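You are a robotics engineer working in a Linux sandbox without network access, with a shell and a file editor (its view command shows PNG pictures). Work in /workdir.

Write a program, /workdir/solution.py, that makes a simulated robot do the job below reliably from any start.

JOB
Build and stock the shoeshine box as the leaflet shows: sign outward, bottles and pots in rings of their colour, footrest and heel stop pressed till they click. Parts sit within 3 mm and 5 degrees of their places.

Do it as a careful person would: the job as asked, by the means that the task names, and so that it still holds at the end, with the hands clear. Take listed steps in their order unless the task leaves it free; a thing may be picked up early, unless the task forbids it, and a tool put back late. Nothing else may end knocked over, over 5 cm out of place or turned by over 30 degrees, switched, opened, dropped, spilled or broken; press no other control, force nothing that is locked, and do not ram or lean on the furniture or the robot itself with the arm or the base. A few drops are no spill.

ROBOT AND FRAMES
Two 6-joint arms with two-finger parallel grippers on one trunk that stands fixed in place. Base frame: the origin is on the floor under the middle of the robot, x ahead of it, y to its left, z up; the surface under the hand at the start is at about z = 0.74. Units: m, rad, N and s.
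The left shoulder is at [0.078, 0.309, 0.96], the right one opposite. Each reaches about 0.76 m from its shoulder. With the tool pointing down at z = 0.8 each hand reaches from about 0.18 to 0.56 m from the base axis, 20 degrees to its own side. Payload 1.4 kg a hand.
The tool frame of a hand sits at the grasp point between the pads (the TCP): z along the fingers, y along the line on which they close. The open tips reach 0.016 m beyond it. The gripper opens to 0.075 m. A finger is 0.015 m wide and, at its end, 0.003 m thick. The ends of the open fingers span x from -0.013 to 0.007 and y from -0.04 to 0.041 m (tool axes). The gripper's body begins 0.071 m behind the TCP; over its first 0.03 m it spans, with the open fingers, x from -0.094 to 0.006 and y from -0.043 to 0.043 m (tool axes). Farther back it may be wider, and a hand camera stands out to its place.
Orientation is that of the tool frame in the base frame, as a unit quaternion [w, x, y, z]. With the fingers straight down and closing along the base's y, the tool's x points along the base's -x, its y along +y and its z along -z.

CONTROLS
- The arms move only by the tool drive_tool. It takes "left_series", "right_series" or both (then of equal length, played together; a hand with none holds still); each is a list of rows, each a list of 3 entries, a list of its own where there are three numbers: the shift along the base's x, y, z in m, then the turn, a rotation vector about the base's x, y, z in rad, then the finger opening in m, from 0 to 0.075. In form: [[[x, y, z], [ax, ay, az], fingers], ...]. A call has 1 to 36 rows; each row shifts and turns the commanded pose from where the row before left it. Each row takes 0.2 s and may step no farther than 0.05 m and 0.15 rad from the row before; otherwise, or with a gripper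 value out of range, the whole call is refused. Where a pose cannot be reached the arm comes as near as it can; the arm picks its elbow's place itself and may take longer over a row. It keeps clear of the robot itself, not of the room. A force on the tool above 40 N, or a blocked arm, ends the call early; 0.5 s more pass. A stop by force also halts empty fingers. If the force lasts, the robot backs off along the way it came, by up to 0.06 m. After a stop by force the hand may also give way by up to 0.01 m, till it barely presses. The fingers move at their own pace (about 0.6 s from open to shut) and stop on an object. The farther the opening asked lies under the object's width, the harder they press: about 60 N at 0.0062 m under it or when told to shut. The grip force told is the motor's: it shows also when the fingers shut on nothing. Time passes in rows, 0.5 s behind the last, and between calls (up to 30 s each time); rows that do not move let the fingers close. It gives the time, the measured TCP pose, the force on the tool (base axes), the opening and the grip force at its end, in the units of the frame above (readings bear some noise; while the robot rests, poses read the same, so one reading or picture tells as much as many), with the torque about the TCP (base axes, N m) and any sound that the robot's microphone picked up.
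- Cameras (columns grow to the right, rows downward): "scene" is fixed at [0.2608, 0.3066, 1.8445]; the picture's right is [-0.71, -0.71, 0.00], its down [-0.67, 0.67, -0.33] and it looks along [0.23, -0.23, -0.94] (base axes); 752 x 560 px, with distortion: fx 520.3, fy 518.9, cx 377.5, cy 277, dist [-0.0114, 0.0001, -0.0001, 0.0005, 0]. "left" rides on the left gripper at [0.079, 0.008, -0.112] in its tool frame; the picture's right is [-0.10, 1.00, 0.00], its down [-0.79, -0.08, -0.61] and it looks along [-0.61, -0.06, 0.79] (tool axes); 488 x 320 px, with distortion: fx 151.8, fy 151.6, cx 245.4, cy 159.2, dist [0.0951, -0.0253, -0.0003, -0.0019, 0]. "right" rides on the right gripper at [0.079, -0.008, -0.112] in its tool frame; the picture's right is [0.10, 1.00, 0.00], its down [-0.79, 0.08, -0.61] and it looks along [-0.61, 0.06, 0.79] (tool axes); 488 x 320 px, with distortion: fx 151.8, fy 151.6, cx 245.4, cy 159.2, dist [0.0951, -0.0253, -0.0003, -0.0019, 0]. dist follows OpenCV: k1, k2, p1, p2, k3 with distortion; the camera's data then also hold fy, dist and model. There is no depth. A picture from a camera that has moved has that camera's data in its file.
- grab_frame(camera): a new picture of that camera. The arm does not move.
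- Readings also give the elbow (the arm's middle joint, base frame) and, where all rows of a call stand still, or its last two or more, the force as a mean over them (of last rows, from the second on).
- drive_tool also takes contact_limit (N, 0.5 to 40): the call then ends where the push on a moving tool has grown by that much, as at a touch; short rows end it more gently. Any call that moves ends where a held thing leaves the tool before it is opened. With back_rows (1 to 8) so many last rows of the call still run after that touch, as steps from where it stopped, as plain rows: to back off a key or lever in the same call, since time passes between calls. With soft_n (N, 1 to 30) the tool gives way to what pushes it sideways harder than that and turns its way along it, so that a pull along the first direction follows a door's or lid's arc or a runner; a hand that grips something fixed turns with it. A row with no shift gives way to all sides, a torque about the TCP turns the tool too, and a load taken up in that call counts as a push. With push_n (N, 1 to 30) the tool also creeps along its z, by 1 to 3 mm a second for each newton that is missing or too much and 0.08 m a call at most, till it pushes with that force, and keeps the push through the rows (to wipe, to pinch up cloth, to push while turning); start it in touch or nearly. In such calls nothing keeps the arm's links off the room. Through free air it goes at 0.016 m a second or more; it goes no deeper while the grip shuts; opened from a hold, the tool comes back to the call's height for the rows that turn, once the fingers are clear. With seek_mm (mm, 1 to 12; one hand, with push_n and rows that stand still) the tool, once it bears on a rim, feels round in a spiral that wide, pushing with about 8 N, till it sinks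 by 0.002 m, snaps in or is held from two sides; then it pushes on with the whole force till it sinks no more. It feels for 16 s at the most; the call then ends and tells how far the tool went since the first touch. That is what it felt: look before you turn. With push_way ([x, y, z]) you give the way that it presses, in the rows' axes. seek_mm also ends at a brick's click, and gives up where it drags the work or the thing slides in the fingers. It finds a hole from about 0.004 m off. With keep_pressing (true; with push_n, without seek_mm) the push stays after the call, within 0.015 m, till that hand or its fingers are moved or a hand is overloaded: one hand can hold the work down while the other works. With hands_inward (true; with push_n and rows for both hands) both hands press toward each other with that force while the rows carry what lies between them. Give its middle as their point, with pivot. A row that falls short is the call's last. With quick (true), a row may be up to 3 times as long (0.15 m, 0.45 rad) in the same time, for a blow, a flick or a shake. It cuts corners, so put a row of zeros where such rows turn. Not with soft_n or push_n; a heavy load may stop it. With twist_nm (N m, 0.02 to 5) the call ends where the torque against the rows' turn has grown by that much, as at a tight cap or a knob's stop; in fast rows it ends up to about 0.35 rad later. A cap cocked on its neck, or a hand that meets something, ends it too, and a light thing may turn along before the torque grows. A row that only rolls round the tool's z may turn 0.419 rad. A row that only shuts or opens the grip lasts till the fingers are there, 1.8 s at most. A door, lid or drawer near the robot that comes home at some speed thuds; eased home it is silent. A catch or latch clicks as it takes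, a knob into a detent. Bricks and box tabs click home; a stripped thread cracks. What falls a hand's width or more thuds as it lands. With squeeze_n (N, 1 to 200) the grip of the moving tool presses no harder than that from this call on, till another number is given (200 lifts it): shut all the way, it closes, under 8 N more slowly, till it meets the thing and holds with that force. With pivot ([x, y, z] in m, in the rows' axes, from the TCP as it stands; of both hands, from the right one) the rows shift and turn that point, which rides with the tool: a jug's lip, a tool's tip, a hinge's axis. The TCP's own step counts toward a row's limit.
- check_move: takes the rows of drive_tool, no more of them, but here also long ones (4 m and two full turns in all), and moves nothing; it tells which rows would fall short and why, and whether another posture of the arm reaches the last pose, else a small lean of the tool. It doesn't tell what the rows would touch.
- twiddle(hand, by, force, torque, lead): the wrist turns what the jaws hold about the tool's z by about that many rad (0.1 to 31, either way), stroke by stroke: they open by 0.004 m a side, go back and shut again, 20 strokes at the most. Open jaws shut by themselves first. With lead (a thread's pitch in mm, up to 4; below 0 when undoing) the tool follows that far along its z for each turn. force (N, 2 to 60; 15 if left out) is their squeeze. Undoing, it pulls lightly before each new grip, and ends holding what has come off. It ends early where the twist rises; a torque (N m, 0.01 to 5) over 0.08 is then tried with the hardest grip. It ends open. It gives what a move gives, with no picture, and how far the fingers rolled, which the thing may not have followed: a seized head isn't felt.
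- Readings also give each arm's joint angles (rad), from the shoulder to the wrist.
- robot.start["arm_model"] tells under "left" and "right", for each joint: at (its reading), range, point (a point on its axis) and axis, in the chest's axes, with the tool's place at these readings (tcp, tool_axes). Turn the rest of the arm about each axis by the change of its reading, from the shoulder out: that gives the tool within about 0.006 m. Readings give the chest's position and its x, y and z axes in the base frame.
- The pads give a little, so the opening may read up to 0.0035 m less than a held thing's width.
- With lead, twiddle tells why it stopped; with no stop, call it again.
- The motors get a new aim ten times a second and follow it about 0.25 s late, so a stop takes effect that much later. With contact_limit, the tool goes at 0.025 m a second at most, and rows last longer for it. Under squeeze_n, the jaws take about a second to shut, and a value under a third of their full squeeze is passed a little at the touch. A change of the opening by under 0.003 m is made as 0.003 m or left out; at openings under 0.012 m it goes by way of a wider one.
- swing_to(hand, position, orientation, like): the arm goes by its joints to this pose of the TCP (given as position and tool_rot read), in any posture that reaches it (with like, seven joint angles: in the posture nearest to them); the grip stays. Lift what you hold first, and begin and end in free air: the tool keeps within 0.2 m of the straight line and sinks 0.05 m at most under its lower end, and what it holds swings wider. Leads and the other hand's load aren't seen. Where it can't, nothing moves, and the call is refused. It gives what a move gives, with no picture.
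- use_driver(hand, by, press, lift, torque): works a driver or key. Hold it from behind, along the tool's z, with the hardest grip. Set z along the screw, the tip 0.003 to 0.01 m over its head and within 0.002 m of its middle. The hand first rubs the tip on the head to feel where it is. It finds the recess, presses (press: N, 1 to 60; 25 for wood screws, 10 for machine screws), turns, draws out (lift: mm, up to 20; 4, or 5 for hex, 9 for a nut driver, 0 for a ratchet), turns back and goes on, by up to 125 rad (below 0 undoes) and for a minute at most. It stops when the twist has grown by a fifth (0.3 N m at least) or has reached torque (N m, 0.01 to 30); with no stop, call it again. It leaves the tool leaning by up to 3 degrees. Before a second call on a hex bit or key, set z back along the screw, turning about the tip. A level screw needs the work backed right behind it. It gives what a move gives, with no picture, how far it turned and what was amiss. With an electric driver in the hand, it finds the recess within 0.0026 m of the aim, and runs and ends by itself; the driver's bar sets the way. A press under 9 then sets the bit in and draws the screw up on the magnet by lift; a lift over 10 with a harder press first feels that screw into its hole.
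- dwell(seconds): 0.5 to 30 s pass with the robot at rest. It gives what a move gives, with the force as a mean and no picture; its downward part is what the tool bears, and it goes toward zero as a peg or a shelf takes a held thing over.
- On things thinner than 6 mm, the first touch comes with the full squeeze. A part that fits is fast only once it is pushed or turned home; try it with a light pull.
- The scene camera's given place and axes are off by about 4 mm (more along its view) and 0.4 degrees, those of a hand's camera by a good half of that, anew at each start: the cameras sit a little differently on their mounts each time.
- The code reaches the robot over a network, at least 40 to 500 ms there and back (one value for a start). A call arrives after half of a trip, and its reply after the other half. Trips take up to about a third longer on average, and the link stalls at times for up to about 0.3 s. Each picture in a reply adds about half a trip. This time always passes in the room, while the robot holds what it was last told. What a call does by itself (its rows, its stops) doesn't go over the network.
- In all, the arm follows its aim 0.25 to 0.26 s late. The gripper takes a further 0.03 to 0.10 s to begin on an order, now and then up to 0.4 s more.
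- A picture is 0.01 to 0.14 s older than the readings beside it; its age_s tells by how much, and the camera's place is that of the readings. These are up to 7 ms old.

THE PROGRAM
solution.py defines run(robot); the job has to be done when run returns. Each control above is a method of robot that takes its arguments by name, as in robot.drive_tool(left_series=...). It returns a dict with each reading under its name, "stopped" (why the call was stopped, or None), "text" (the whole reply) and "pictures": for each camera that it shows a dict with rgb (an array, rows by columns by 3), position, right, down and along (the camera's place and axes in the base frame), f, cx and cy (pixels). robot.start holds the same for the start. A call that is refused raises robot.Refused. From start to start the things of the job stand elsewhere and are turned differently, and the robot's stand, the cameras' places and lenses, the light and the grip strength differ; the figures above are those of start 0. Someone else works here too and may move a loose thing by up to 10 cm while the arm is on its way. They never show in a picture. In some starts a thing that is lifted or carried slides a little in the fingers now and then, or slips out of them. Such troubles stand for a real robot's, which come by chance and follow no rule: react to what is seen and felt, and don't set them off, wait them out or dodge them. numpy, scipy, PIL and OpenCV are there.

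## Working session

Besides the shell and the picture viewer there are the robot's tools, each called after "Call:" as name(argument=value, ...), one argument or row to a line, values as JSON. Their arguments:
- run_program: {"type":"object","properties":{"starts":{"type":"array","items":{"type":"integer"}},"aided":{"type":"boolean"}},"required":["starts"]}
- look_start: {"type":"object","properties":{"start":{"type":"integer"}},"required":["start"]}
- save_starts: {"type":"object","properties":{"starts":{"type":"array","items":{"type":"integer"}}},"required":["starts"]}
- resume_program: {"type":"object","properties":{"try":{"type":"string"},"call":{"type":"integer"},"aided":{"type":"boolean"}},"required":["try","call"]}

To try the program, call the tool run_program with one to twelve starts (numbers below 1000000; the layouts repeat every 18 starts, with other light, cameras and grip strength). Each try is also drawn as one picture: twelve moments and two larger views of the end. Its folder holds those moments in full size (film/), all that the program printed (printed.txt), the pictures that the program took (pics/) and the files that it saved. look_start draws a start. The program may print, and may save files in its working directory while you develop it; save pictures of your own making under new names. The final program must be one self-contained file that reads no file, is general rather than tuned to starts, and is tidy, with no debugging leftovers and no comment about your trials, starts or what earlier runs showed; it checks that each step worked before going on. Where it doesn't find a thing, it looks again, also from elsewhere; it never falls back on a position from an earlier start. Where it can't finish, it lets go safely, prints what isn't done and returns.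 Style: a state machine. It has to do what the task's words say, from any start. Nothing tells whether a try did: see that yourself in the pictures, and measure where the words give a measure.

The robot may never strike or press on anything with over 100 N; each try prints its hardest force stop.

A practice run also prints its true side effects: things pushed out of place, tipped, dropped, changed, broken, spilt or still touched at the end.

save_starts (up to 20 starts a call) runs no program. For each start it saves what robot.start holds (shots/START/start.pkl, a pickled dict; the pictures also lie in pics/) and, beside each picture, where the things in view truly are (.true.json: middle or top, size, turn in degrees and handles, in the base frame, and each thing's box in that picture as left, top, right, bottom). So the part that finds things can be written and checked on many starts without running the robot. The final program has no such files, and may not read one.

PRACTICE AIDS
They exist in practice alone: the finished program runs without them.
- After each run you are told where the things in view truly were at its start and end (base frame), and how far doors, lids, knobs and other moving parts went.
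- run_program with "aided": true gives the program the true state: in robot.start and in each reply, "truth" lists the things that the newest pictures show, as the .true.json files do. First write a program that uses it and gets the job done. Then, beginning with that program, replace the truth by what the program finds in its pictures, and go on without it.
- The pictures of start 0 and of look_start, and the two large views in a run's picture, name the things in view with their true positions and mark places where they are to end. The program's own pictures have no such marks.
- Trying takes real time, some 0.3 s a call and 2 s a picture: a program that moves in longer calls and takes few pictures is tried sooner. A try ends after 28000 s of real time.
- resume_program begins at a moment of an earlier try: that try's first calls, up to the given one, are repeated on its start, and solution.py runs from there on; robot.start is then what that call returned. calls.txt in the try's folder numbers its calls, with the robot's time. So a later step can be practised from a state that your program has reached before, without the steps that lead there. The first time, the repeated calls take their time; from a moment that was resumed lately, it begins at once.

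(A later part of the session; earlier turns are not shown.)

```bash
cd /workdir && cat src/55_kinds.py src/70_planner.py
```

```text
# ------------------------------------------------------------------------------- parts

ROUND = 24
GRASP = np.dtype([("tool", float, (4, 4)), ("width", float), ("cost", float)])


def pinches(point, width, pitches, yaws=(0,), cost=0.0, pad=3, turn=np.eye(3)):
    """Grasps that put the spot of the pads which lies `pad` mm beyond the TCP on a point."""
    return [(pose(np.array(point) * MM, turn) @ hand_pose((0, 0, 0), yaw * DEG, pitch * DEG)
             @ pose(-pad * MM * EZ), width * MM, cost) for yaw in yaws for pitch in pitches]


class Kind:
    """What the parts of one sort share.  Turned by 1 / folds of a turn, a part is the same."""

    def __init__(self, shape, folds, weight=0.0, grasps=(), rests=((0, 0, 0),), height=0):
        self.shape, self.folds, self.weight = shape, folds, weight
        self.grasps = np.array(list(grasps), GRASP)
        self.symmetries = np.array([turned(EZ, 2 * np.pi * i / folds) for i in range(folds)])
        turns = [turned(np.array(rest), DEG) for rest in rests]
        self.rests = [shifted(turn, (height * MM - apply(turn, shape.corners)[:, 2].min()) * EZ)
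                      for turn in turns]


def round_kind(shape, weight, *grips):
    """Each grip is given as (height, width, spot of the pads, cost)."""
    grasps = [grasp for height, width, pad, cost in grips for grasp in
              pinches((0, 0, height), width, range(-120, 121, 10), cost=cost, pad=pad)]
    return Kind(shape, ROUND, weight, grasps, [(0, 0, 0), (0, 90, 0)])


def panel_kind(name):
    """A panel is best held so that one of its ends lies under the hand's camera."""
    offsets = ({0: 0.0, 20: 0.3, -15: 0.3, -27: 0.6, -37: 1.0} if "end" in name
               else {42: 0.0, 62: 0.6, 10: 2.0})
    grasps = [grasp for offset, cost in offsets.items() for sign, yaw in ((-1, 0), (1, 180))
              for grasp in pinches((sign * offset, 0, 32), 6, range(-30, 51, 10), [yaw], cost)]
    return Kind(panel_shape(name), 1 if "sign" in name else 2, 0.3, grasps)


def frame_kind():
    """The frame is only ever slid over the table, by one of its posts."""
    return Kind(frame_shape(), 2, 0.0, [grasp for x in (-118, 118) for grasp in
                                        pinches((x, -70, 42), 24, range(-20, 31, 10), (0, 180))])


def heel_stop_kind():
    """Held by its ends it can be stood up; held by its back and its pin it can be shifted."""
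    grasps = (pinches((0, 0, PIN_LENGTH + 8), 40, range(-140, 141, 5), pad=13.3)
              + pinches((0, 0, 12), 24, range(40, 141, 10), (0, 180), 1.5, 13.3,
                        rot(90 * DEG * EX)))
    return Kind(heel_stop_shape(), 2, 0.1, grasps, [(0, 90, 0), (0, 180, 0)])


def deck_kind():
    """The fingers reach into two of the wells."""
    grasps = []
    for colour, cost in (("white", 0.0), ("black", 3.0)):
        pot, bottle = np.array(POT_WELLS["red"]), np.array(BOTTLE_WELLS[colour])
        across = unit(pot - bottle)
        rims = np.array([pot - 18.5 * across, bottle + 13 * across])
        yaw = np.arctan2(-across[0], across[1]) / DEG
        grasps += pinches((*rims.mean(axis=0), 4), norm(rims[0] - rims[1]), range(-20, 46, 5),
                          [yaw, yaw + 180], cost, pad=6)
    return Kind(deck_shape(), 1, 1.6, grasps, height=16)


def bar_kind(shape, folds, weight, height, *grips, **options):
    """Each grip is given as (place along the part, width, cost)."""
    grasps = [grasp for x, width, cost in grips for grasp in
              pinches((x, 0, height), width, range(-30, 51, 10), (0, 180), cost, pad=8)]
    return Kind(shape, folds, weight, grasps, **options)


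def catalogue():
    """All things, in the order in which they are looked for."""
    end_panel = panel_kind("end panel")
    pillar = round_kind(pillar_shape(), 0.2, (56, 24, 3, 0), (60, 24, 10, 0.7))
    dauber = round_kind(dauber_shape(), 0.2, (84, 16, 3, 0), (48, 25, 10, 0.7))
    return {
        "frame": frame_kind(),
        "deck": deck_kind(),
        "battens": Kind(battens_shape(), 2),
        "full rack": Kind(rack_shape(RACK_SLOTS), 1),
        "rack": Kind(rack_shape(), 2),
        **{name: end_panel if "end" in name else panel_kind(name) for name in RACK_SLOTS},
        "leaflet": Kind(leaflet_shape(), 1, rests=[(60, 0, 0)]),
        "footrest": bar_kind(footrest_shape(), 1, 1.2, 12, (0, 52, 0), (-25, 50, 1), (25, 54, 1)),
        **{colour + " pot": round_kind(pot_shape(colour), 0.6, (67, 40, 3, 0), (66, 40, 10, 1),
                                       (50, 40, 3, 1)) for colour in POT_WELLS},
        "brush": bar_kind(brush_shape(), 2, 0.4, 23, (0, 31, 0), (-15, 31, 0.2), (15, 31, 0.2),
                          (-28, 31, 0.6), (28, 31, 0.6)),
        **{colour + " bottle": round_kind(bottle_shape(colour), 0.5, (90, 22, 3, 0),
                                          (62, 30, 9, 0.3)) for colour in BOTTLE_WELLS},
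        "pillar 1": pillar, "pillar 2": pillar, "dauber 1": dauber, "dauber 2": dauber,
        "block": Kind(block_shape(), 2),
        "heel stop": heel_stop_kind()}


@dataclasses.dataclass(frozen=True)
class Step:
    """A part's picture in the leaflet, its seat, and how far it slides down to it, in mm."""

    number: int
    name: str
    place: tuple
    depth: float
    guide: str = "frame"
    yaw: float = 0.0
    clicks: bool = False

    @property
    def seat(self):
        return pose(np.array(self.place) * MM) @ turned(EZ, self.yaw * DEG)


WELL_DEPTH = DECK_TOP - BASE_TOP
STEPS = [
    Step(2, "sign panel", (0, -70, BASE_TOP), 42),
    Step(2, "long panel", (0, 70, BASE_TOP), 42),
    Step(3, "end panel 1", (-118, 0, BASE_TOP), 42, yaw=90),
    Step(3, "end panel 2", (118, 0, BASE_TOP), 42, yaw=90),
    Step(4, "deck", (0, 0, POST_TOP), ROD_TOP - POST_TOP),
    *[Step(5, colour + " pot", (*well, BASE_TOP), WELL_DEPTH, "deck")
      for colour, well in POT_WELLS.items()],
    *[Step(6, colour + " bottle", (*well, BASE_TOP), WELL_DEPTH, "deck")
      for colour, well in BOTTLE_WELLS.items()],
    Step(7, "dauber 1", (*DAUBER_WELLS[0], BASE_TOP), WELL_DEPTH, "deck"),
    Step(7, "dauber 2", (*DAUBER_WELLS[1], BASE_TOP), WELL_DEPTH, "deck"),
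    Step(8, "brush", (0, 0, DECK_TOP - RECESS_DEPTH), RECESS_DEPTH, "deck"),
    Step(9, "pillar 1", (-ROD_X, 0, DECK_TOP), ROD_TOP - DECK_TOP),
    Step(9, "pillar 2", (ROD_X, 0, DECK_TOP), ROD_TOP - DECK_TOP),
    Step(10, "footrest", (0, 0, DECK_TOP + 70), ROD_TOP - DECK_TOP - 70, clicks=True),
    Step(11, "heel stop", (HEEL_HOLE_X, 0, DECK_TOP + 88 - PIN_LENGTH), PIN_LENGTH, "footrest",
         clicks=True),
]


# ---------------------------------------------------------------------------- planning

CELL = 2 * MM
MAP_CORNER, MAP_SIZE = np.array([-0.2, -0.9], np.float32), (660, 950)
MARGINS = np.array([0, 2, 4, 8, 14, 24]) * MM
TIGHTNESS = np.array([np.inf, 12.0, 5.0, 2.0, 0.7, 0.2, 0.0])
TRUNK = [cuboid((-190, 160), (-450, 450), (700, 855)), drum(50, (-20, 0, 855), (-20, 0, 1900)),
         *[drum(55, (60, y, 855), (60, y, 1000)) for y in (-300, 300)]]
PICK_PLAY, PLACE_PLAY = 20 * MM, 8 * MM
HOVER = 12 * MM
FRAME_SHIFT = 42 * MM
HOP_COST = 9.0
# Ways to take a part, as (degrees by which the fingers tilt it as they close, play, cost).
TAKES = [(0, PICK_PLAY, 0), (0, PLACE_PLAY + 2 * MM, 3),
         *[(sign * lean, PICK_PLAY, lean ** 3 / 40) for lean in (4, 7, 9, 11, 13)
           for sign in (1, -1)]]


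class Relief:
    """The heights of all obstacles over the table, widened by each of the margins."""

    def __init__(self, world, *but, extra=()):
        heights = np.full(MAP_SIZE, 2.0, np.float32)
        (_, right), (far, left) = self._cells(world.table + [(0, 0), (0, 0.05)])
        heights[:far, right:left] = TABLE_Z
        for solids, place in [(TRUNK, np.eye(4)), *world.bodies(*but), *extra]:
            for solid in solids:
                self._stamp(heights, solid, place)
        self.levels = [heights]
        for step in np.diff(MARGINS):
            disc = cv2.getStructuringElement(cv2.MORPH_ELLIPSE, (2 * round(step / CELL) + 1,) * 2)
            self.levels.append(cv2.dilate(self.levels[-1], disc))

    @staticmethod
    def _cells(points):
        cells = ((points[..., :2] - MAP_CORNER) / CELL + 0.5).astype(np.int32)
        return np.clip(cells, 0, np.array(MAP_SIZE, np.int32) - 1)

    def _stamp(self, heights, solid, place):
        corners = apply(place, solid.corners)
        cells = self._cells(corners)
        mask = np.zeros(np.ptp(cells, axis=0) + 1, np.uint8)
        cv2.fillConvexPoly(mask, cv2.convexHull((cells - cells.min(axis=0))[:, ::-1].copy()), 1)
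        cells = np.argwhere(mask) + cells.min(axis=0)
        planes = solid.planes @ inverse(place)
        planes = planes[planes[:, 2] > 0.3]
        tops = -((cells * CELL + MAP_CORNER) @ planes[:, :2].T + planes[:, 3]) / planes[:, 2]
        np.maximum.at(heights, tuple(cells.T), tops.min(axis=1, initial=corners[:, 2].max()))

    def depth(self, points, level=-1):
        """How far the points lie under the tops of the widened obstacles."""
        cells = self._cells(points)
        return self.levels[level][cells[..., 0], cells[..., 1]] - points[..., 2]

    def tightness(self, clouds):
        """For each cloud of points a cost that grows as it comes closer to an obstacle."""
        kept = np.full(len(clouds), len(MARGINS))
        owners, chosen = np.nonzero(self.depth(clouds) > -0.5 * MM)
        points = clouds[owners, chosen]
        for level in reversed(range(len(MARGINS))):
            hit = self.depth(points, level) > -0.5 * MM
            owners, points = owners[hit], points[hit]
            kept[owners] = level
        return TIGHTNESS[kept]


@dataclasses.dataclass
class Spot:
    """A place for a part, and how far the part has to slide straight up to leave it."""

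    pose: np.ndarray
    depth: float = 0.0


@dataclasses.dataclass(eq=False)
class Hop:
    """One arm takes a thing by a grasp and brings it to a spot."""

    thing: Thing
    arm: Arm
    tool: np.ndarray
    lean: float
    width: float
    opening: float
    spot: Spot
    final: bool
    cost: float
    choice: tuple

    @property
    def grip(self):
        return self.thing.pose @ turned(EX, self.lean * DEG) @ self.tool


def strain(arm, tools, depth, least_leeway=0.04):
    """A cost for tool poses that lean, or near which the arm is hard to steer."""
    angles = arm.solve(np.array([tools, shifted(tools, (depth + HOVER) * EZ)]))
    leeway = arm.leeway(angles)
    cost = (3 * np.exp(-np.maximum(leeway, 0) / 0.08) + 0.3 * angles[..., 4] ** 2
            + 20 * np.minimum(angles[..., 2] + 0.7, 0) ** 2 + 0.15 * angles[..., 5] ** 2
            + 2 * (1 + tools[..., 2, 2]))
    fit = (leeway > least_leeway) & (tools[..., 2, 2] < -0.1) & (abs(tools[..., 2, 1]) < 0.26)
    return np.where(fit, cost, np.inf).max(axis=0)


def stances(arm, kind, grasps, spot, relief, play, **limits):
    """The costs of holding a part at a spot, for each of its symmetries and each grasp."""
    tools = spot.pose @ kind.symmetries[:, None] @ grasps["tool"]
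    cost = strain(arm, tools, spot.depth, **limits)
    for width in np.unique(grasps["width"]):
        chosen = np.isfinite(cost) & (grasps["width"] == width)
        if chosen.any():
            angles = arm.solve(tools[chosen])
            cost[chosen] += (relief.tightness(arm.points(angles, width + play))
                             + np.where(arm.self_clearance(angles) < 0.085, np.inf, 0))
    return cost


def holding(arm, spot, relief):
    """The cost of bringing a part to a spot as it is held, and the best symmetry for it."""
    kind, grasp = arm.held.kind, np.array([(inverse(arm.held.local), arm.gap, 0)], GRASP)
    costs = stances(arm, kind, grasp, spot, relief, PLACE_PLAY / 2, least_leeway=-0.02)
    return costs.min(), kind.symmetries[costs.argmin()]


def widest_opening(arm, relief):
    """How far the fingers can open where they are."""
    openings = np.minimum(arm.gap + np.linspace(PICK_PLAY, PLACE_PLAY, 4) + MM, FULL_OPENING)
    return next((opening for opening in openings
                 if relief.tightness(arm.points(arm.posture[None], opening)) < 3), openings[-1])


def better_place(world, frame, steps):
    """A place near by where the frame is much easier to build on, or None."""
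    def trouble(place, step):
        part = world.things[step.name]
        tools = place @ step.seat @ part.kind.symmetries[:, None] @ part.kind.grasps["tool"]
        arms = sorted(world.arms, key=lambda arm: norm(arm.stand.pose[:3, 3] - part.middle))
        near, far = (strain(arm, tools, step.depth * MM, 0.2).min() for arm in arms)
        return min(near, far + HOP_COST, 3 * HOP_COST)

    def cost(place):
        return (sum(trouble(place, step) for step in steps)
                + norm(twist_between(frame.pose, place).reshape(2, 3)) @ (HOP_COST / 0.06, 5))

    steps = [step for step in steps if world.things[step.name].kind.folds < ROUND]
    relief = Relief(world, *world.family(frame))
    places = [nudged(frame.home, np.r_[shift, yaw * DEG * EZ])
              for shift in compass(12) * FRAME_SHIFT for yaw in range(-20, 21, 10)]
    best = min((place for place in places
                if relief.depth(apply(place, frame.shape.skin), 4).max() < 2 * MM),
               key=cost, default=frame.pose)
    return Spot(best) if cost(best) < cost(frame.pose) else None


def free_spots(world, kind, relief):
    """Places spread over the table where a part can be set down for a new grasp."""
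    centres = grid(np.arange(0.24, 0.67, 0.02), np.arange(-0.42, 0.6, 0.02), [TABLE_Z])
    for rest in kind.rests:
        rest = shifted(rest, -apply(rest, kind.shape.middle)[0] * (1, 1, 0))
        footprint = apply(rest, kind.shape.skin) * (1, 1, 0)
        yaws, count = (1, 30) if kind.folds == ROUND and rest[2, 2] > 0.99 else (12, 18)
        for yaw in np.arange(yaws) * 30 * DEG:
            points = centres[:, None] + apply(turned(EZ, yaw), footprint)
            free = centres[((relief.depth(points) < MM) & world.over_table(points, 0.03)).all(1)]
            apart = 1 - norm(free - (0.4, 0, TABLE_Z))
            for _ in range(min(len(free), count)):
                centre = free[np.argmax(apart)]
                apart = np.minimum(apart, norm(free - centre))
                yield Spot(pose(centre) @ turned(EZ, yaw) @ rest)


def grasp_costs(world, kind, spot, relief, play):
    """The costs by arm, symmetry and grasp."""
    return kind.grasps["cost"] / 2 + np.array(
        [stances(arm, kind, kind.grasps, spot, relief, play) for arm in world.arms])


def taking_costs(world, thing, relief):
    return np.array([cost + grasp_costs(world, thing.kind,
                                        Spot(thing.pose @ turned(EX, lean * DEG)), relief, play)
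                     for lean, play, cost in TAKES])


def gets_hemmed_in(world, thing, coming):
    """Whether a thing will be much harder to take once these bodies are there."""
    now, later = (taking_costs(world, thing, Relief(world, thing, extra=extra)).min()
                  for extra in ((), coming))
    return later > now + HOP_COST


def plan_hop(world, thing, goal, shunned=0, coming=()):
    """The first hop of the best way to a spot, or None.  Coming bodies have to be there first."""
    kind, relief = thing.kind, Relief(world, thing, extra=coming)
    takes = taking_costs(world, thing, Relief(world, thing))
    taking = takes.min(axis=(0, 2)) + shunned
    spots, onward = [goal], np.zeros(1)
    leaving = grasp_costs(world, kind, goal, relief, PLACE_PLAY).min(axis=1)[None]
    if coming or (taking + leaving).min() > HOP_COST + taking.min() + leaving.min():
        spots += free_spots(world, kind, relief)
        leaving = np.array([*leaving, *(grasp_costs(world, kind, spot, relief, PICK_PLAY).min(1)
                                        for spot in spots[1:])])
        between = np.array([(each + leaving).min(axis=(1, 2)) for each in leaving]) + HOP_COST
        onward = np.r_[0, between[1:, 0]]
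        for _ in range(2):
            onward = np.minimum(onward, (between + onward).min(axis=1))
        onward[0] = np.inf if coming else 0
    total = taking + leaving + onward[:, None, None]
    spot, arm, grasp = np.unravel_index(np.argmin(total), total.shape)
    thing.dbg=(taking.min(1),leaving[0].min(1),taking[arm,grasp],leaving[spot,arm,grasp],spot) #DEV
    if not np.isfinite(total.min()):
        return None
    take, symmetry = divmod(np.argmin(takes[:, arm, :, grasp]), kind.folds)
    (lean, play, _), (tool, width, _) = TAKES[take], kind.grasps[grasp]
    return Hop(thing, world.arms[arm], kind.symmetries[symmetry] @ tool, lean, width,
               min(width + play, FULL_OPENING), spots[spot], spot == 0, total.min(), (arm, grasp))
```

```bash
cd /workdir && cat src/60_world.py
```

```text
# ------------------------------------------------------------------------------- world

TABLE_AXES = (np.arange(0.15, 1.0, 0.005), np.arange(-0.75, 0.85, 0.005))
TABLE_POINTS = grid(*TABLE_AXES, [TABLE_Z])
ON_TABLE = spread((4, 4, 0.05), (0.02, 0.02, 3))
IN_HAND = spread((3, 0.2, 3), (0.3, 5, 0.7))
IN_SEAT, ANY_WAY = spread(0.3, 0.3), spread(3, 3)
KEPT_VIEWS = 13
MOVED = 20


class Thing(Node):
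    """A part or a fixture.  It hangs on the ground, on an arm or on the box."""

    def __init__(self, name, kind, ground):
        super().__init__(ground, np.eye(4), np.zeros((6, 6)))
        self.name, self.kind, self.shape = name, kind, kind.shape
        self.known = self.seated = False
        self.misses = 0
        self.last_seen = 0
        self.home = self.pose
        self.hints = []

    @property
    def lost(self):
        return self.misses >= 2

    @property
    def middle(self):
        return apply(self.pose, self.shape.middle)[0]

    @property
    def top(self):
        return apply(self.pose, self.shape.corners)[:, 2].max()

    def nearest(self, place):
        """Of the poses that look the same as this one, the nearest to the thing's own."""
        turn, fold = inverse(place) @ self.pose, 2 * np.pi / self.kind.folds
        yaw = np.arctan2(turn[1, 0] - turn[0, 1], turn[0, 0] + turn[1, 1])
        return place @ turned(EZ, yaw if self.kind.folds == ROUND else round(yaw / fold) * fold)

    @property
    def slack(self):
        """How the thing may move on its parent if something pushes it."""
        on_box = IN_SEAT if self.seated else ANY_WAY
        return {Ground: ON_TABLE, Arm: IN_HAND, Thing: on_box}[type(self.parent)]


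class World:
    """All that is known of the places of the arms and the things."""

    def __init__(self, robot):
        self.robot, self.belief = robot, Belief()
        self.ground = Ground(self.belief)
        self.arms = [Arm(robot, side, self.ground) for side in ("left", "right")]
        self.scene_camera = Node(self.ground, camera_pose(robot.start["pictures"]["scene"]),
                                 spread(6, 0.4))
        mounts = [self.scene_camera] + [node for arm in self.arms
                                        for node in (arm.stand, arm.camera)]
        self.mounts = {node: (node.local, self.belief.covariance[node.slot, node.slot].copy())
                       for node in mounts}
        self.viewpoints = itertools.cycle([Node(self.ground, np.eye(4), ANY_WAY)
                                           for _ in range(KEPT_VIEWS)])
        self.views = collections.deque(maxlen=KEPT_VIEWS)
        self.greys = {}
        self.view_count = 0
        self.table = np.array([(axis[0], axis[-1]) for axis in TABLE_AXES]).T
        self.things = {name: Thing(name, kind, self.ground) for name, kind in catalogue().items()}

    def known(self, *but):
        return [thing for thing in self.things.values() if thing.known and thing not in but]

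    def family(self, thing):
        """A thing and all that has been put on it."""
        return [thing] + [other for other in self.known() if other.parent is thing]

    def bodies(self, *but):
        return [(thing.shape.solids, thing.pose) for thing in self.known(*but)]

    def look(self, arm=None):
        """Takes a picture with an arm's camera or the scene camera and learns from it."""
        name = arm.side if arm else "scene"
        newest = max((each.reply for each in self.arms), key=lambda reply: reply["time_s"])
        for each in self.arms:
            if each.reply is not newest:
                each.note(newest)
        view = self._add_view(self.robot.grab_frame(camera=name)["pictures"][name], arm)
        for each in self.arms:
            if each.held:
                self.belief.loosen(each.held, IN_HAND / 30 ** 2)
        for thing in self.known(self.things["leaflet"], self.things["battens"]):
            self.track(view, thing)
            fit = view.fits[thing]
            if fit and fit.good:
                thing.misses, thing.last_seen = 0, view.number
            elif fit and fit.shown > 0.5 and thing.parent is self.ground:
                thing.misses += thing.name not in ("rack", "block")
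        seen(self, view, arm) #DEV
        return view

    def wait(self, seconds):
        reply = self.robot.dwell(seconds=seconds)
        for arm in self.arms:
            arm.note(reply)

    def confirm(self, arm, thing):
        """Takes a look, and tells whether the thing is still where it is thought to be."""
        fit = self.look(arm).fits[thing]
        if fit and not fit.good:
            thing.misses += 2
        return not thing.lost

    def find_again(self, thing):
        """Searches the views that were taken since a thing was last seen."""
        views = [view for view in self.views if view.number > thing.last_seen][-5:]
        return thing.known and not thing.lost or bool(views) and self.search(thing, views)

    def forget(self):
        """Starts afresh, with nothing known of the things or of the arms' errors."""
        self.views.clear()
        for thing in self.things.values():
            thing.known = False
        for node, (local, doubt) in self.mounts.items():
            node.reset(node.parent, node.parent.pose @ local, doubt)
        for arm in self.arms:
            self.belief.loosen(arm, np.diag(ERROR_SPREADS.ravel() ** 2), keep=0.0)
            arm.correct(USUAL_ERRORS - arm.errors)

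    def agreement(self):
        """The share of the sightings in the kept views that bear the belief out."""
        return np.mean([True] + [fit.good and not fit.moved for view in self.views
                                 for fit in view.fits.values() if fit])

    def turn_round(self, thing):
        thing.local = thing.local @ turned(EZ, np.pi)

    def pin(self, thing, place, weights):
        """Takes in that a thing has to lie at this place on its parent."""
        information = weights.T @ weights
        self.belief.update(thing.against(thing.parent), information,
                           information @ twist_between(thing.pose, place))

    def take(self, arm, thing, tool, lean):
        """Hangs a thing on the arm whose fingers have just shut on it and squared it up."""
        thing.local = thing.local @ turned(EX, lean * DEG)
        self.belief.loosen(thing, spread((1.5, 1.5, 0.3), 1.5 + 0.3 * abs(lean)))
        off = twist_between(thing.pose @ tool, arm.pose)
        axes = both(arm.pose[:3, :3].T)[[1, 3, 5]]
        information = np.diag([0.4 * MM, 0.25 * DEG, 0.6 * DEG] ** np.array(-2.0))
        pads = arm.pose[:3, 3]
        self.belief.update(axes @ (thing.jacobian(pads) - arm.jacobian(pads)), information,
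                           information @ axes @ off)
        self.look(arm)
        thing.attach(arm)
        self.belief.loosen(thing, spread(0.3, (0.2, 0.7, 0.5)))
        arm.held = thing

    def jolt(self, arm):
        """Takes in that a touch may have swung what the arm holds about the pads."""
        swing = np.r_[np.cross(EY, arm.held.local[:3, 3]), EY] * 2.5 * DEG
        self.belief.loosen(arm.held, np.outer(swing, swing))

    def leave(self, arm, parent):
        thing, arm.held = arm.held, None
        thing.attach(parent)
        self.belief.loosen(thing, spread((0.7, 0.7, 1.5), 1.5))

    def write_off(self, thing):
        thing.known, thing.seated, thing.misses = False, False, 0

    def lose(self, arm):
        thing = arm.held
        self.leave(arm, self.ground)
        self.write_off(thing)
        thing.last_seen = self.view_count

    def _add_view(self, picture, arm):
        camera, viewpoint = arm.camera if arm else self.scene_camera, next(self.viewpoints)
        second_order = np.trace(self.belief.doubt(camera.against(self.ground))[3:, 3:])
        viewpoint.reset(camera, camera.pose, spread(300 * second_order, second_order / 2 / DEG))
        viewpoint.attach(self.ground)
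        self.view_count += 1
        view = View(picture, viewpoint, self.view_count)
        view.riders = [(solids, inverse(camera.pose) @ place) for each in self.arms
                       for solids, place in each.bodies(with_camera=each is not arm)]
        pixels = grid(*[np.arange(4, size, 6) for size in view.size])
        spots = view.on_level(pixels, TABLE_Z)[:, :2]
        bare = ((spots > (0.24, -0.46)) & (spots < (0.68, 0.6))).all(axis=1)
        bare &= ~view.at(view.cover(view.robot_bodies + self.bodies(), 3), pixels)
        self.greys[arm] = view.balance(pixels[bare], self.greys.get(arm))
        self.views.append(view)
        return view

    def track(self, view, thing):
        """Improves a thing's pose from a view, if it shows there."""
        shape, pixel = thing.shape, view.pixel_size(thing.middle)
        jacobian = thing.against(view.viewpoint)
        doubt = self.belief.doubt(jacobian) + spread(0.05, 0.02)
        axes = both(thing.parent.pose[:3, :3])
        slack = axes @ thing.slack @ axes.T
        fit = view.fits[thing] = view.examine(shape, thing.pose, self.bodies(thing), doubt, slack)
        if not (fit and fit.good):
            return
        ray = unit(thing.middle - view.pose[:3, 3])
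        floor = spread(0.1 + 0.15 * pixel / MM, 0.15 * pixel / shape.radius / DEG)
        floor[:3, :3] += np.outer(ray, ray) * (0.3 * pixel ** 2 * view.focal[0] / shape.radius) ** 2
        damping = np.linalg.inv(np.eye(6) + fit.information @ (floor + 0.005 * doubt))
        information, pull = damping @ fit.information, damping @ fit.pull
        gains = [pull @ np.linalg.solve(information + np.linalg.inv(prior), pull)
                 for prior in (doubt, doubt + slack)]
        fit.gain = gains[1] - gains[0] #DEV
        fit.moved = gains[1] - gains[0] > MOVED
        if not fit.sure and (gains[0] > 16 or np.trace(doubt[:3, :3]) > (2 * pixel) ** 2):
            return
        if fit.moved:
            self.belief.loosen(thing, thing.slack)
        self.belief.update(jacobian, information, pull)

    @staticmethod
    def _votes(sights, colour, height):
        """For each spot over the table, how many views show the colour and how many see it."""
        total, count = 0.0, 0
        for view, taken in sights:
            pixels = view.project(TABLE_POINTS + height * EZ)
            open_to_see = view.contains(pixels) & ~view.at(taken, pixels)
            total = total + open_to_see * view.at(view.like(colour), pixels)
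            count = count + open_to_see
        return np.reshape([total, count], [2, *map(len, TABLE_AXES)])

    def over_table(self, points, border=0.0):
        flat = points[..., :2]
        return ((flat > self.table[0] + border) & (flat < self.table[1] - border)).all(axis=-1)

    def find_table(self):
        """The table top reaches as far as the views show it grey."""
        total, count = self._votes(self._sights(None, self.views), TABLE, 0)
        votes = np.clip(total - 0.4 * count, -1, 1)
        for _, axis in itertools.product(range(2), (1, 0)):
            across = TABLE_AXES[1 - axis]
            inside = (across > self.table[0, 1 - axis]) & (across < self.table[1, 1 - axis])
            running = np.cumsum(votes.compress(inside, 1 - axis).sum(axis=1 - axis))
            gains = np.triu(running - running[:, None])
            ends = np.unravel_index(np.argmax(gains), gains.shape)
            self.table[:, axis] = TABLE_AXES[axis][list(ends)]

    def _likely_spots(self, sights, shape, rest, count):
        """The spots over the table that show most of the shape's main colour."""
        colour = np.argmax(np.bincount(shape.patches["colour"], shape.patches["area"]))
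        own = apply(rest, shape.patches["point"][shape.patches["colour"] == colour])
        total, seen = self._votes(sights, colour, np.quantile(own[:, 2], 0.6))
        heat = total / (seen + 0.4) * self.over_table(TABLE_POINTS).reshape(total.shape)
        width = 0.3 * np.ptp(own[:, :2], axis=0).min() / 0.005
        heat = (cv2.GaussianBlur(heat, (0, 0), width)
                - 0.6 * cv2.GaussianBlur(heat, (0, 0), 3 * width)).ravel()
        for _ in range(count):
            spot = TABLE_POINTS[np.argmax(heat)]
            heat[norm(TABLE_POINTS - spot) < 0.8 * shape.radius] = -1
            yield spot

    def _candidates(self, kind, rest, sights):
        """Scored poses in which a thing of this kind may rest on the table."""
        shape = kind.shape
        middle = apply(rest, shape.middle)[0]
        narrow, wide = np.sort(np.ptp(apply(rest, shape.corners)[:, :2], axis=0))
        folds = kind.folds if rest[2, 2] > 0.99 else 1
        angle = np.clip(0.7 * narrow / wide, 0.17, 0.3) * (folds < ROUND)
        starts = [turned(EZ, yaw) @ shifted(rest, -middle * (1, 1, 0))
                  for yaw in np.arange(0, 2 * np.pi / folds, angle or 1)]
        step = 0.004 + 0.04 * wide
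        for spot in self._likely_spots(sights, shape, rest, 4):
            centre = spot + middle[2] * EZ
            clear = [(view, taken) for view, taken in sights
                     if view.contains(view.project(centre), 8)
                     and not view.at(taken, view.project(centre))]
            clear = sorted(clear, key=lambda sight: sight[0].pixel_size(centre))[:4]
            if not clear:
                continue
            place = best_place(clear, shape, shifted(starts, spot),
                               grid(*[np.arange(-4, 5) * step] * 2, [0]))[1]
            score, place = climb(clear, shape, place, step / 2, angle / 2)
            yield score, place
            if folds == 1:
                centre = apply(place, shape.middle)[0]
                yield score, pose(centre) @ turned(EZ, np.pi) @ pose(-centre) @ place

    def _sights(self, thing, views):
        return [(view, view.cover(view.robot_bodies + self.bodies(*self.family(thing)), 1))
                for view in views]

    def _merit(self, thing, place, views):
        """How well a pose is borne out by the nearest views, each taken by itself."""
        merits = []
        for view in sorted(views, key=lambda view: view.pixel_size(place[:3, 3])):
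            doubt = self.belief.doubt(view.viewpoint.jacobian(place[:3, 3])) + spread(0.2, 0.1)
            fit = view.examine(thing.shape, place, self.bodies(thing), doubt, ON_TABLE)
            merits += [(fit.merit * fit.shown, fit.shown)] if fit else []
            if len(merits) == 5:
                break
        total, weight = np.sum([(0, 0.1), *merits], axis=0)
        return total / weight

    def search(self, thing, views):
        """Looks for a thing where it was headed and all over the table; tells if it was found."""
        sights, found = self._sights(thing, views), [(0.0, None)]
        found += [(self._merit(thing, place, views) + 0.1, place) for place in thing.hints]
        for rank, rest in enumerate(thing.kind.rests):
            found += [(self._merit(thing, place, views) + 0.3 * score - 0.15 * bool(rank), place)
                      for score, place in self._candidates(thing.kind, rest, sights)
                      if score > 0.25]
            merit, place = max(found, key=lambda each: each[0])
            if merit > 0.85:
                break
        if merit < 0.6:
            return False
        thing.scores = [merit]+sorted([m for m,p in found[1:] if norm(twist_between(p,place)*(1,1,1,.02,.02,.02*(thing.kind.folds==1)))>0.02])[::-1] #DEV
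        unsure = max(np.trace(self.belief.doubt(view.viewpoint.jacobian(place[:3, 3])[:3]))
                     for view in views) ** 0.5 / MM + 4
        if thing.name == "frame" and thing.last_seen:
            place = thing.nearest(place)
        thing.reset(self.ground, place, spread((unsure, unsure, 0.2), (0.1, 0.1, 6)))
        thing.known, thing.misses, thing.last_seen = True, 0, self.view_count
        trace("found", thing.name, thing.scores[:2], place[:3, 3], place[2, 2]) #DEV
        for view in sorted(views, key=lambda view: view.pixel_size(thing.middle)):
            self.track(view, thing)
        thing.home = thing.pose
        return True

    def find_leaflet(self):
        """The leaflet leans somewhere at the back and faces the robot."""
        leaflet = self.things["leaflet"]
        sights = self._sights(leaflet, self.views)
        starts = [pose((0.7, 0.1, TABLE_Z)) @ turned(EZ, yaw * DEG) @ leaflet.kind.rests[0]
                  for yaw in range(-110, -69, 10)]
        shifts = grid(np.arange(-0.14, 0.15, 0.02), np.arange(-0.4, 0.41, 0.04), [0])
        place = best_place(sights, leaflet.shape, starts, shifts)[1]
        for _ in range(3):
            place = climb(sights, leaflet.shape, place, 0.01, 5 * DEG)[1]
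        leaflet.reset(self.ground, place, ANY_WAY)
        leaflet.known = True

    def evidence(self, thing, points, normal, colour):
        """How much these points on a face of a thing show a colour, and in how many pixels."""
        total, pixels = 0.0, 1e-6
        area = np.prod(np.sort(np.ptp(points, axis=0))[1:])
        world_points = apply(thing.pose, points)
        for view in self.views:
            facing = max(0, unit(view.eye(thing.pose) - points.mean(axis=0)) @ normal - 0.15)
            seen = view.shows(points, thing.shape, thing.pose,
                              view.robot_bodies + self.bodies(thing))
            weight = seen * facing * area / len(points) / view.pixel_size(world_points) ** 2
            total += weight @ view.at(view.like(COLOUR_NAMES.index(colour)),
                                      view.project(world_points))
            pixels += weight.sum()
        return total / pixels, pixels

    def _put_beside(self, name, other, offset):
        thing = self.things[name]
        thing.reset(other, other.pose @ pose(np.array(offset) * MM), spread((1, 1, 0.3), 0.4))
        thing.attach(self.ground)
        thing.known = True

    def _unpack_rack(self):
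        """Tells the sign panel by its lettering, and takes the panels one by one from here on."""
        rack = self.things["full rack"]
        lettering = grid(np.linspace(-60, 60, 25), [-43], np.linspace(20, 38, 4)) * MM
        this_side, other_side = (self.evidence(rack, lettering * (1, sign, 1), -sign * EY, "sign")
                                 for sign in (1, -1))
        if (other_side[0] - 0.2) * other_side[1] > (this_side[0] - 0.2) * this_side[1]:
            self.turn_round(rack)
        rack.ev=this_side,other_side #DEV
        for name, offset in {"rack": (0, 0, 0), **RACK_SLOTS}.items():
            self._put_beside(name, rack, offset)
        rack.known = False

    def find_all(self):
        """Looks in the kept views for all that is not known, and tells what is still missing."""
        things, views = self.things, list(self.views)
        for name, thing in things.items():
            if thing.known or name in ("battens", "rack", *RACK_SLOTS):
                continue
            if name == "leaflet":
                self.find_leaflet()
                self.find_table()
            elif name == "full rack":
                if not things["rack"].known and self.search(thing, views):
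                    self._unpack_rack()
            elif self.search(thing, views) and name == "deck":
                self._put_beside("battens", thing, (0, 0, -16))
        return [name for name in ("frame", *(step.name for step in STEPS))
                if not things[name].known]
```

```bash
cd /workdir && cat src/80_pilot.py
```

```text
# ------------------------------------------------------------------------------ moving

TRAVEL_SPEED, RISING_SPEED, SINKING_SPEED = 0.2, 0.09, 0.06
HEADROOM = 16 * MM
ARMS_APART = 30 * MM
TUCKED_UP = np.array([0, -0.3, -0.2, -1.1, 0, 0])
# Postures as (swing toward the other arm in degrees, reach, pitch in degrees).
PARKED = {"left": (-35, 0.22, 5), "right": (0, 0.22, 5)}
LOOKOUTS = {"right": [(55, 0.39, 8), (30, 0.25, 0), (15, 0.46, 15), (0, 0.39, 6)],
            "left": [(-10, 0.27, 0), (-10, 0.43, 10), (30, 0.46, 15), (38, 0.33, 0)]}


def high_posture(arm, swing, reach, pitch):
    swing = -arm.sign * swing * DEG
    place = arm.stand.local[:3, 3] + (reach * np.cos(swing), reach * np.sin(swing), 0.02)
    return np.clip(arm.solve(hand_pose(place, swing, pitch * DEG)), JOINT_LOW, JOINT_HIGH)


def paced(arm, postures, speed):
    """The way through these postures, resampled to one posture for each row."""
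    steps = np.maximum(norm(np.diff(arm.tool(postures)[:, :3, 3], axis=0)) / (ROW_TIME * speed),
                       norm(np.diff(postures, axis=0)) / 0.14)
    way = np.r_[0, np.cumsum(steps)]
    rows = np.linspace(0, way[-1], int(np.ceil(way[-1] - 1e-3)) + 1)[1:]
    return np.transpose([np.interp(rows, way, angles) for angles in postures.T])


class Pilot:
    """Takes the arms from posture to posture, clear of the things and of each other."""

    def __init__(self, world):
        self.world = world

    def other(self, arm):
        return self.world.arms[arm is self.world.arms[0]]

    @staticmethod
    def _cloud(arm, postures):
        points = arm.points(postures, arm.gap)
        if arm.held:
            load = apply(arm.tool(postures) @ arm.held.local, arm.held.shape.skin)
            points = np.concatenate([points, load], -2)
        return points

    def meets_other(self, arm, postures, bay=None):
        """For each posture, whether it comes too close to the other arm, as it is or in a bay."""
        other = self.other(arm)
        tree = KDTree(self._cloud(other, other.posture if bay is None else bay)[::3])
        distances = tree.query(self._cloud(arm, postures)[:, ::5],
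                               distance_upper_bound=ARMS_APART)[0]
        return np.isfinite(distances).any(axis=1)

    def _lifts(self, arm, line, relief, level):
        """How far each posture has to be raised to pass over the obstacles, or None."""
        lifts = np.zeros(len(line))
        for _ in range(5):
            raised = arm.raised(line, lifts)
            lacking = relief.depth(self._cloud(arm, raised), level).max(axis=1) + HEADROOM
            if lacking.max() < 3 * MM:
                return lifts if arm.self_clearance(raised[1:-1]).min() > 0.075 else None
            lifts = maximum_filter1d(np.clip(lifts + np.maximum(lacking, 0), 0, 0.3), 3)
            lifts = np.minimum(np.maximum.accumulate(lifts),
                               np.maximum.accumulate(lifts[::-1])[::-1])
        return None

    def _routes(self, arm, goal, relief):
        """Yields the rows of ways straight up, across and straight down to a posture."""
        start = np.clip(arm.posture, JOINT_LOW, JOINT_HIGH)
        middle = (start + goal) / 2
        vias = (middle, np.r_[start[0], goal[1:]], np.r_[goal[0], start[1:]],
                np.r_[high_posture(arm, 15, 0.33, 10)[:5], middle[5]])
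        for level, via in itertools.product((5, 4, 3, 2), vias):
            line = paced(arm, np.array([start, via, goal]), TRAVEL_SPEED / 2)
            line = np.vstack([start, start, line, goal])
            lifts = self._lifts(arm, line, relief, level)
            if lifts is not None:
                up, down = (arm.raised(np.tile(end, (12, 1)), np.linspace(0, lift, 12))
                            for end, lift in ((start, lifts[0]), (goal, lifts[-1])))
                yield np.vstack([start, paced(arm, up, RISING_SPEED),
                                 paced(arm, arm.raised(line, lifts), TRAVEL_SPEED),
                                 paced(arm, down[::-1], SINKING_SPEED)])

    def _route(self, arm, goal, relief, choices):
        """Of the first few ways, the one that meets the other arm least, or None."""
        return min(itertools.islice(self._routes(arm, goal, relief), choices), default=None,
                   key=lambda path: self.meets_other(arm, path).sum())

    def make_room(self, arm, postures):
        other = self.other(arm)
        bays = (other.posture, high_posture(other, *PARKED[other.side]))
        self._withdraw(other, next((bay for bay in bays
                                    if not self.meets_other(arm, postures, bay).any()), TUCKED_UP))

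    def travel(self, arm, goal, insist=True):
        path = self._route(arm, goal, Relief(self.world, arm.held), 1 if insist else 3)
        if path is None:
            raise Mishap(f"there is no free way for the {arm.side} arm")
        if insist:
            self.make_room(arm, path)
        arm.follow(path)

    def _withdraw(self, arm, bay):
        if norm(bay - arm.posture) > 0.1:
            self.travel(arm, bay, insist=False)

    def park(self, arm):
        self._withdraw(arm, high_posture(arm, *PARKED[arm.side]))

    def glide(self, arm, goal, speed=SINKING_SPEED, free=True):
        """Goes straight to a tool pose nearby."""
        path = np.clip(arm.line(goal, speed), JOINT_LOW, JOINT_HIGH)
        self.make_room(arm, path[-1:])
        arm.follow(path, free)

    def let_down(self, arm):
        """Lowers what the arm holds onto whatever lies under it, and opens the fingers."""
        relief = Relief(self.world, arm.held)
        drop = min(relief.depth(self._cloud(arm, arm.posture), 0).max(), 0)
        self.glide(arm, shifted(arm.pose, drop * EZ), free=False)
        arm.set_fingers(widest_opening(arm, relief), rows=3)

    def look_around(self, arm, shift=0):
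        """Yields views of the table from high up, swung by shift degrees."""
        for swing, reach, pitch in LOOKOUTS[arm.side]:
            self.travel(arm, high_posture(arm, swing + shift, reach, pitch))
            yield self.world.look(arm)
        self.park(arm)
        yield self.world.look(arm)

    def _vantages(self, arm, target, worth, relief):
        """Free postures whose camera points at the target, the most promising first."""
        aims = grid(np.arange(-180, 180, 15), np.arange(-10, 61, 10), (-35, 0, 35), (4, 18),
                    (0.15, 0.19, 0.24, 0.3, 0.38))
        yaw, pitch, aside, ahead = aims[:, :4].T * DEG
        tools = np.tile(np.eye(4), (len(aims), 1, 1))
        tools[:, :3, :3] = rot(np.outer(yaw, EZ)) @ rot(np.outer(-pitch, EY)) @ FINGERS_DOWN[:3, :3]
        rays = unit(np.c_[-np.tan(ahead), np.tan(aside), np.ones(len(aims))]) * aims[:, 4:]
        tools[:, :3, 3] = target - apply(tools, (arm.camera.local[:3, 3] + rays)[:, None])[:, 0]
        postures = arm.solve(tools)
        eyes = (tools @ arm.camera.local)[:, :3, 3]
        value = (worth(eyes) * (arm.leeway(postures) > 0.08) * (arm.self_clearance(postures) > 0.09)
                 / (1 + 0.06 * norm(postures - arm.posture) + 0.1 * abs(aside)))
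        order = np.argsort(-value)[:np.count_nonzero(value > 0)]
        for first in range(0, len(order), 400):
            best = order[first:first + 400]
            depth = relief.depth(arm.points(postures[best], arm.gap)).max(axis=1)
            best = best[(depth < -HEADROOM) & ~self.meets_other(arm, postures[best])]
            yield from zip(value[best], eyes[best], postures[best])

    def watch(self, arms, thing, points, worth):
        """Brings one of the arms to where its camera sees these points of a thing best."""
        relief, points = Relief(self.world), apply(thing.pose, points)
        options = []
        for arm in arms:
            bodies = self.world.bodies() + self.other(arm).bodies()
            vantages = self._vantages(arm, points.mean(axis=0), worth, relief)
            for value, eye, posture in itertools.islice(vantages, 80):
                seen = in_sight(eye, points + 4 * MM * unit(eye - points), bodies, 0)
                options.append((value * seen.mean(), arm, posture))
        for value, arm, posture in sorted(options, key=lambda option: -option[0])[:12]:
            path = self._route(arm, posture, relief, 3)
            if value > 0 and path is not None and not self.meets_other(arm, path)[2:].any():
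                trace("watch", arm.side, thing.name, posture, value) #DEV
                arm.follow(path)
                return self.world.look(arm)
        return None
```

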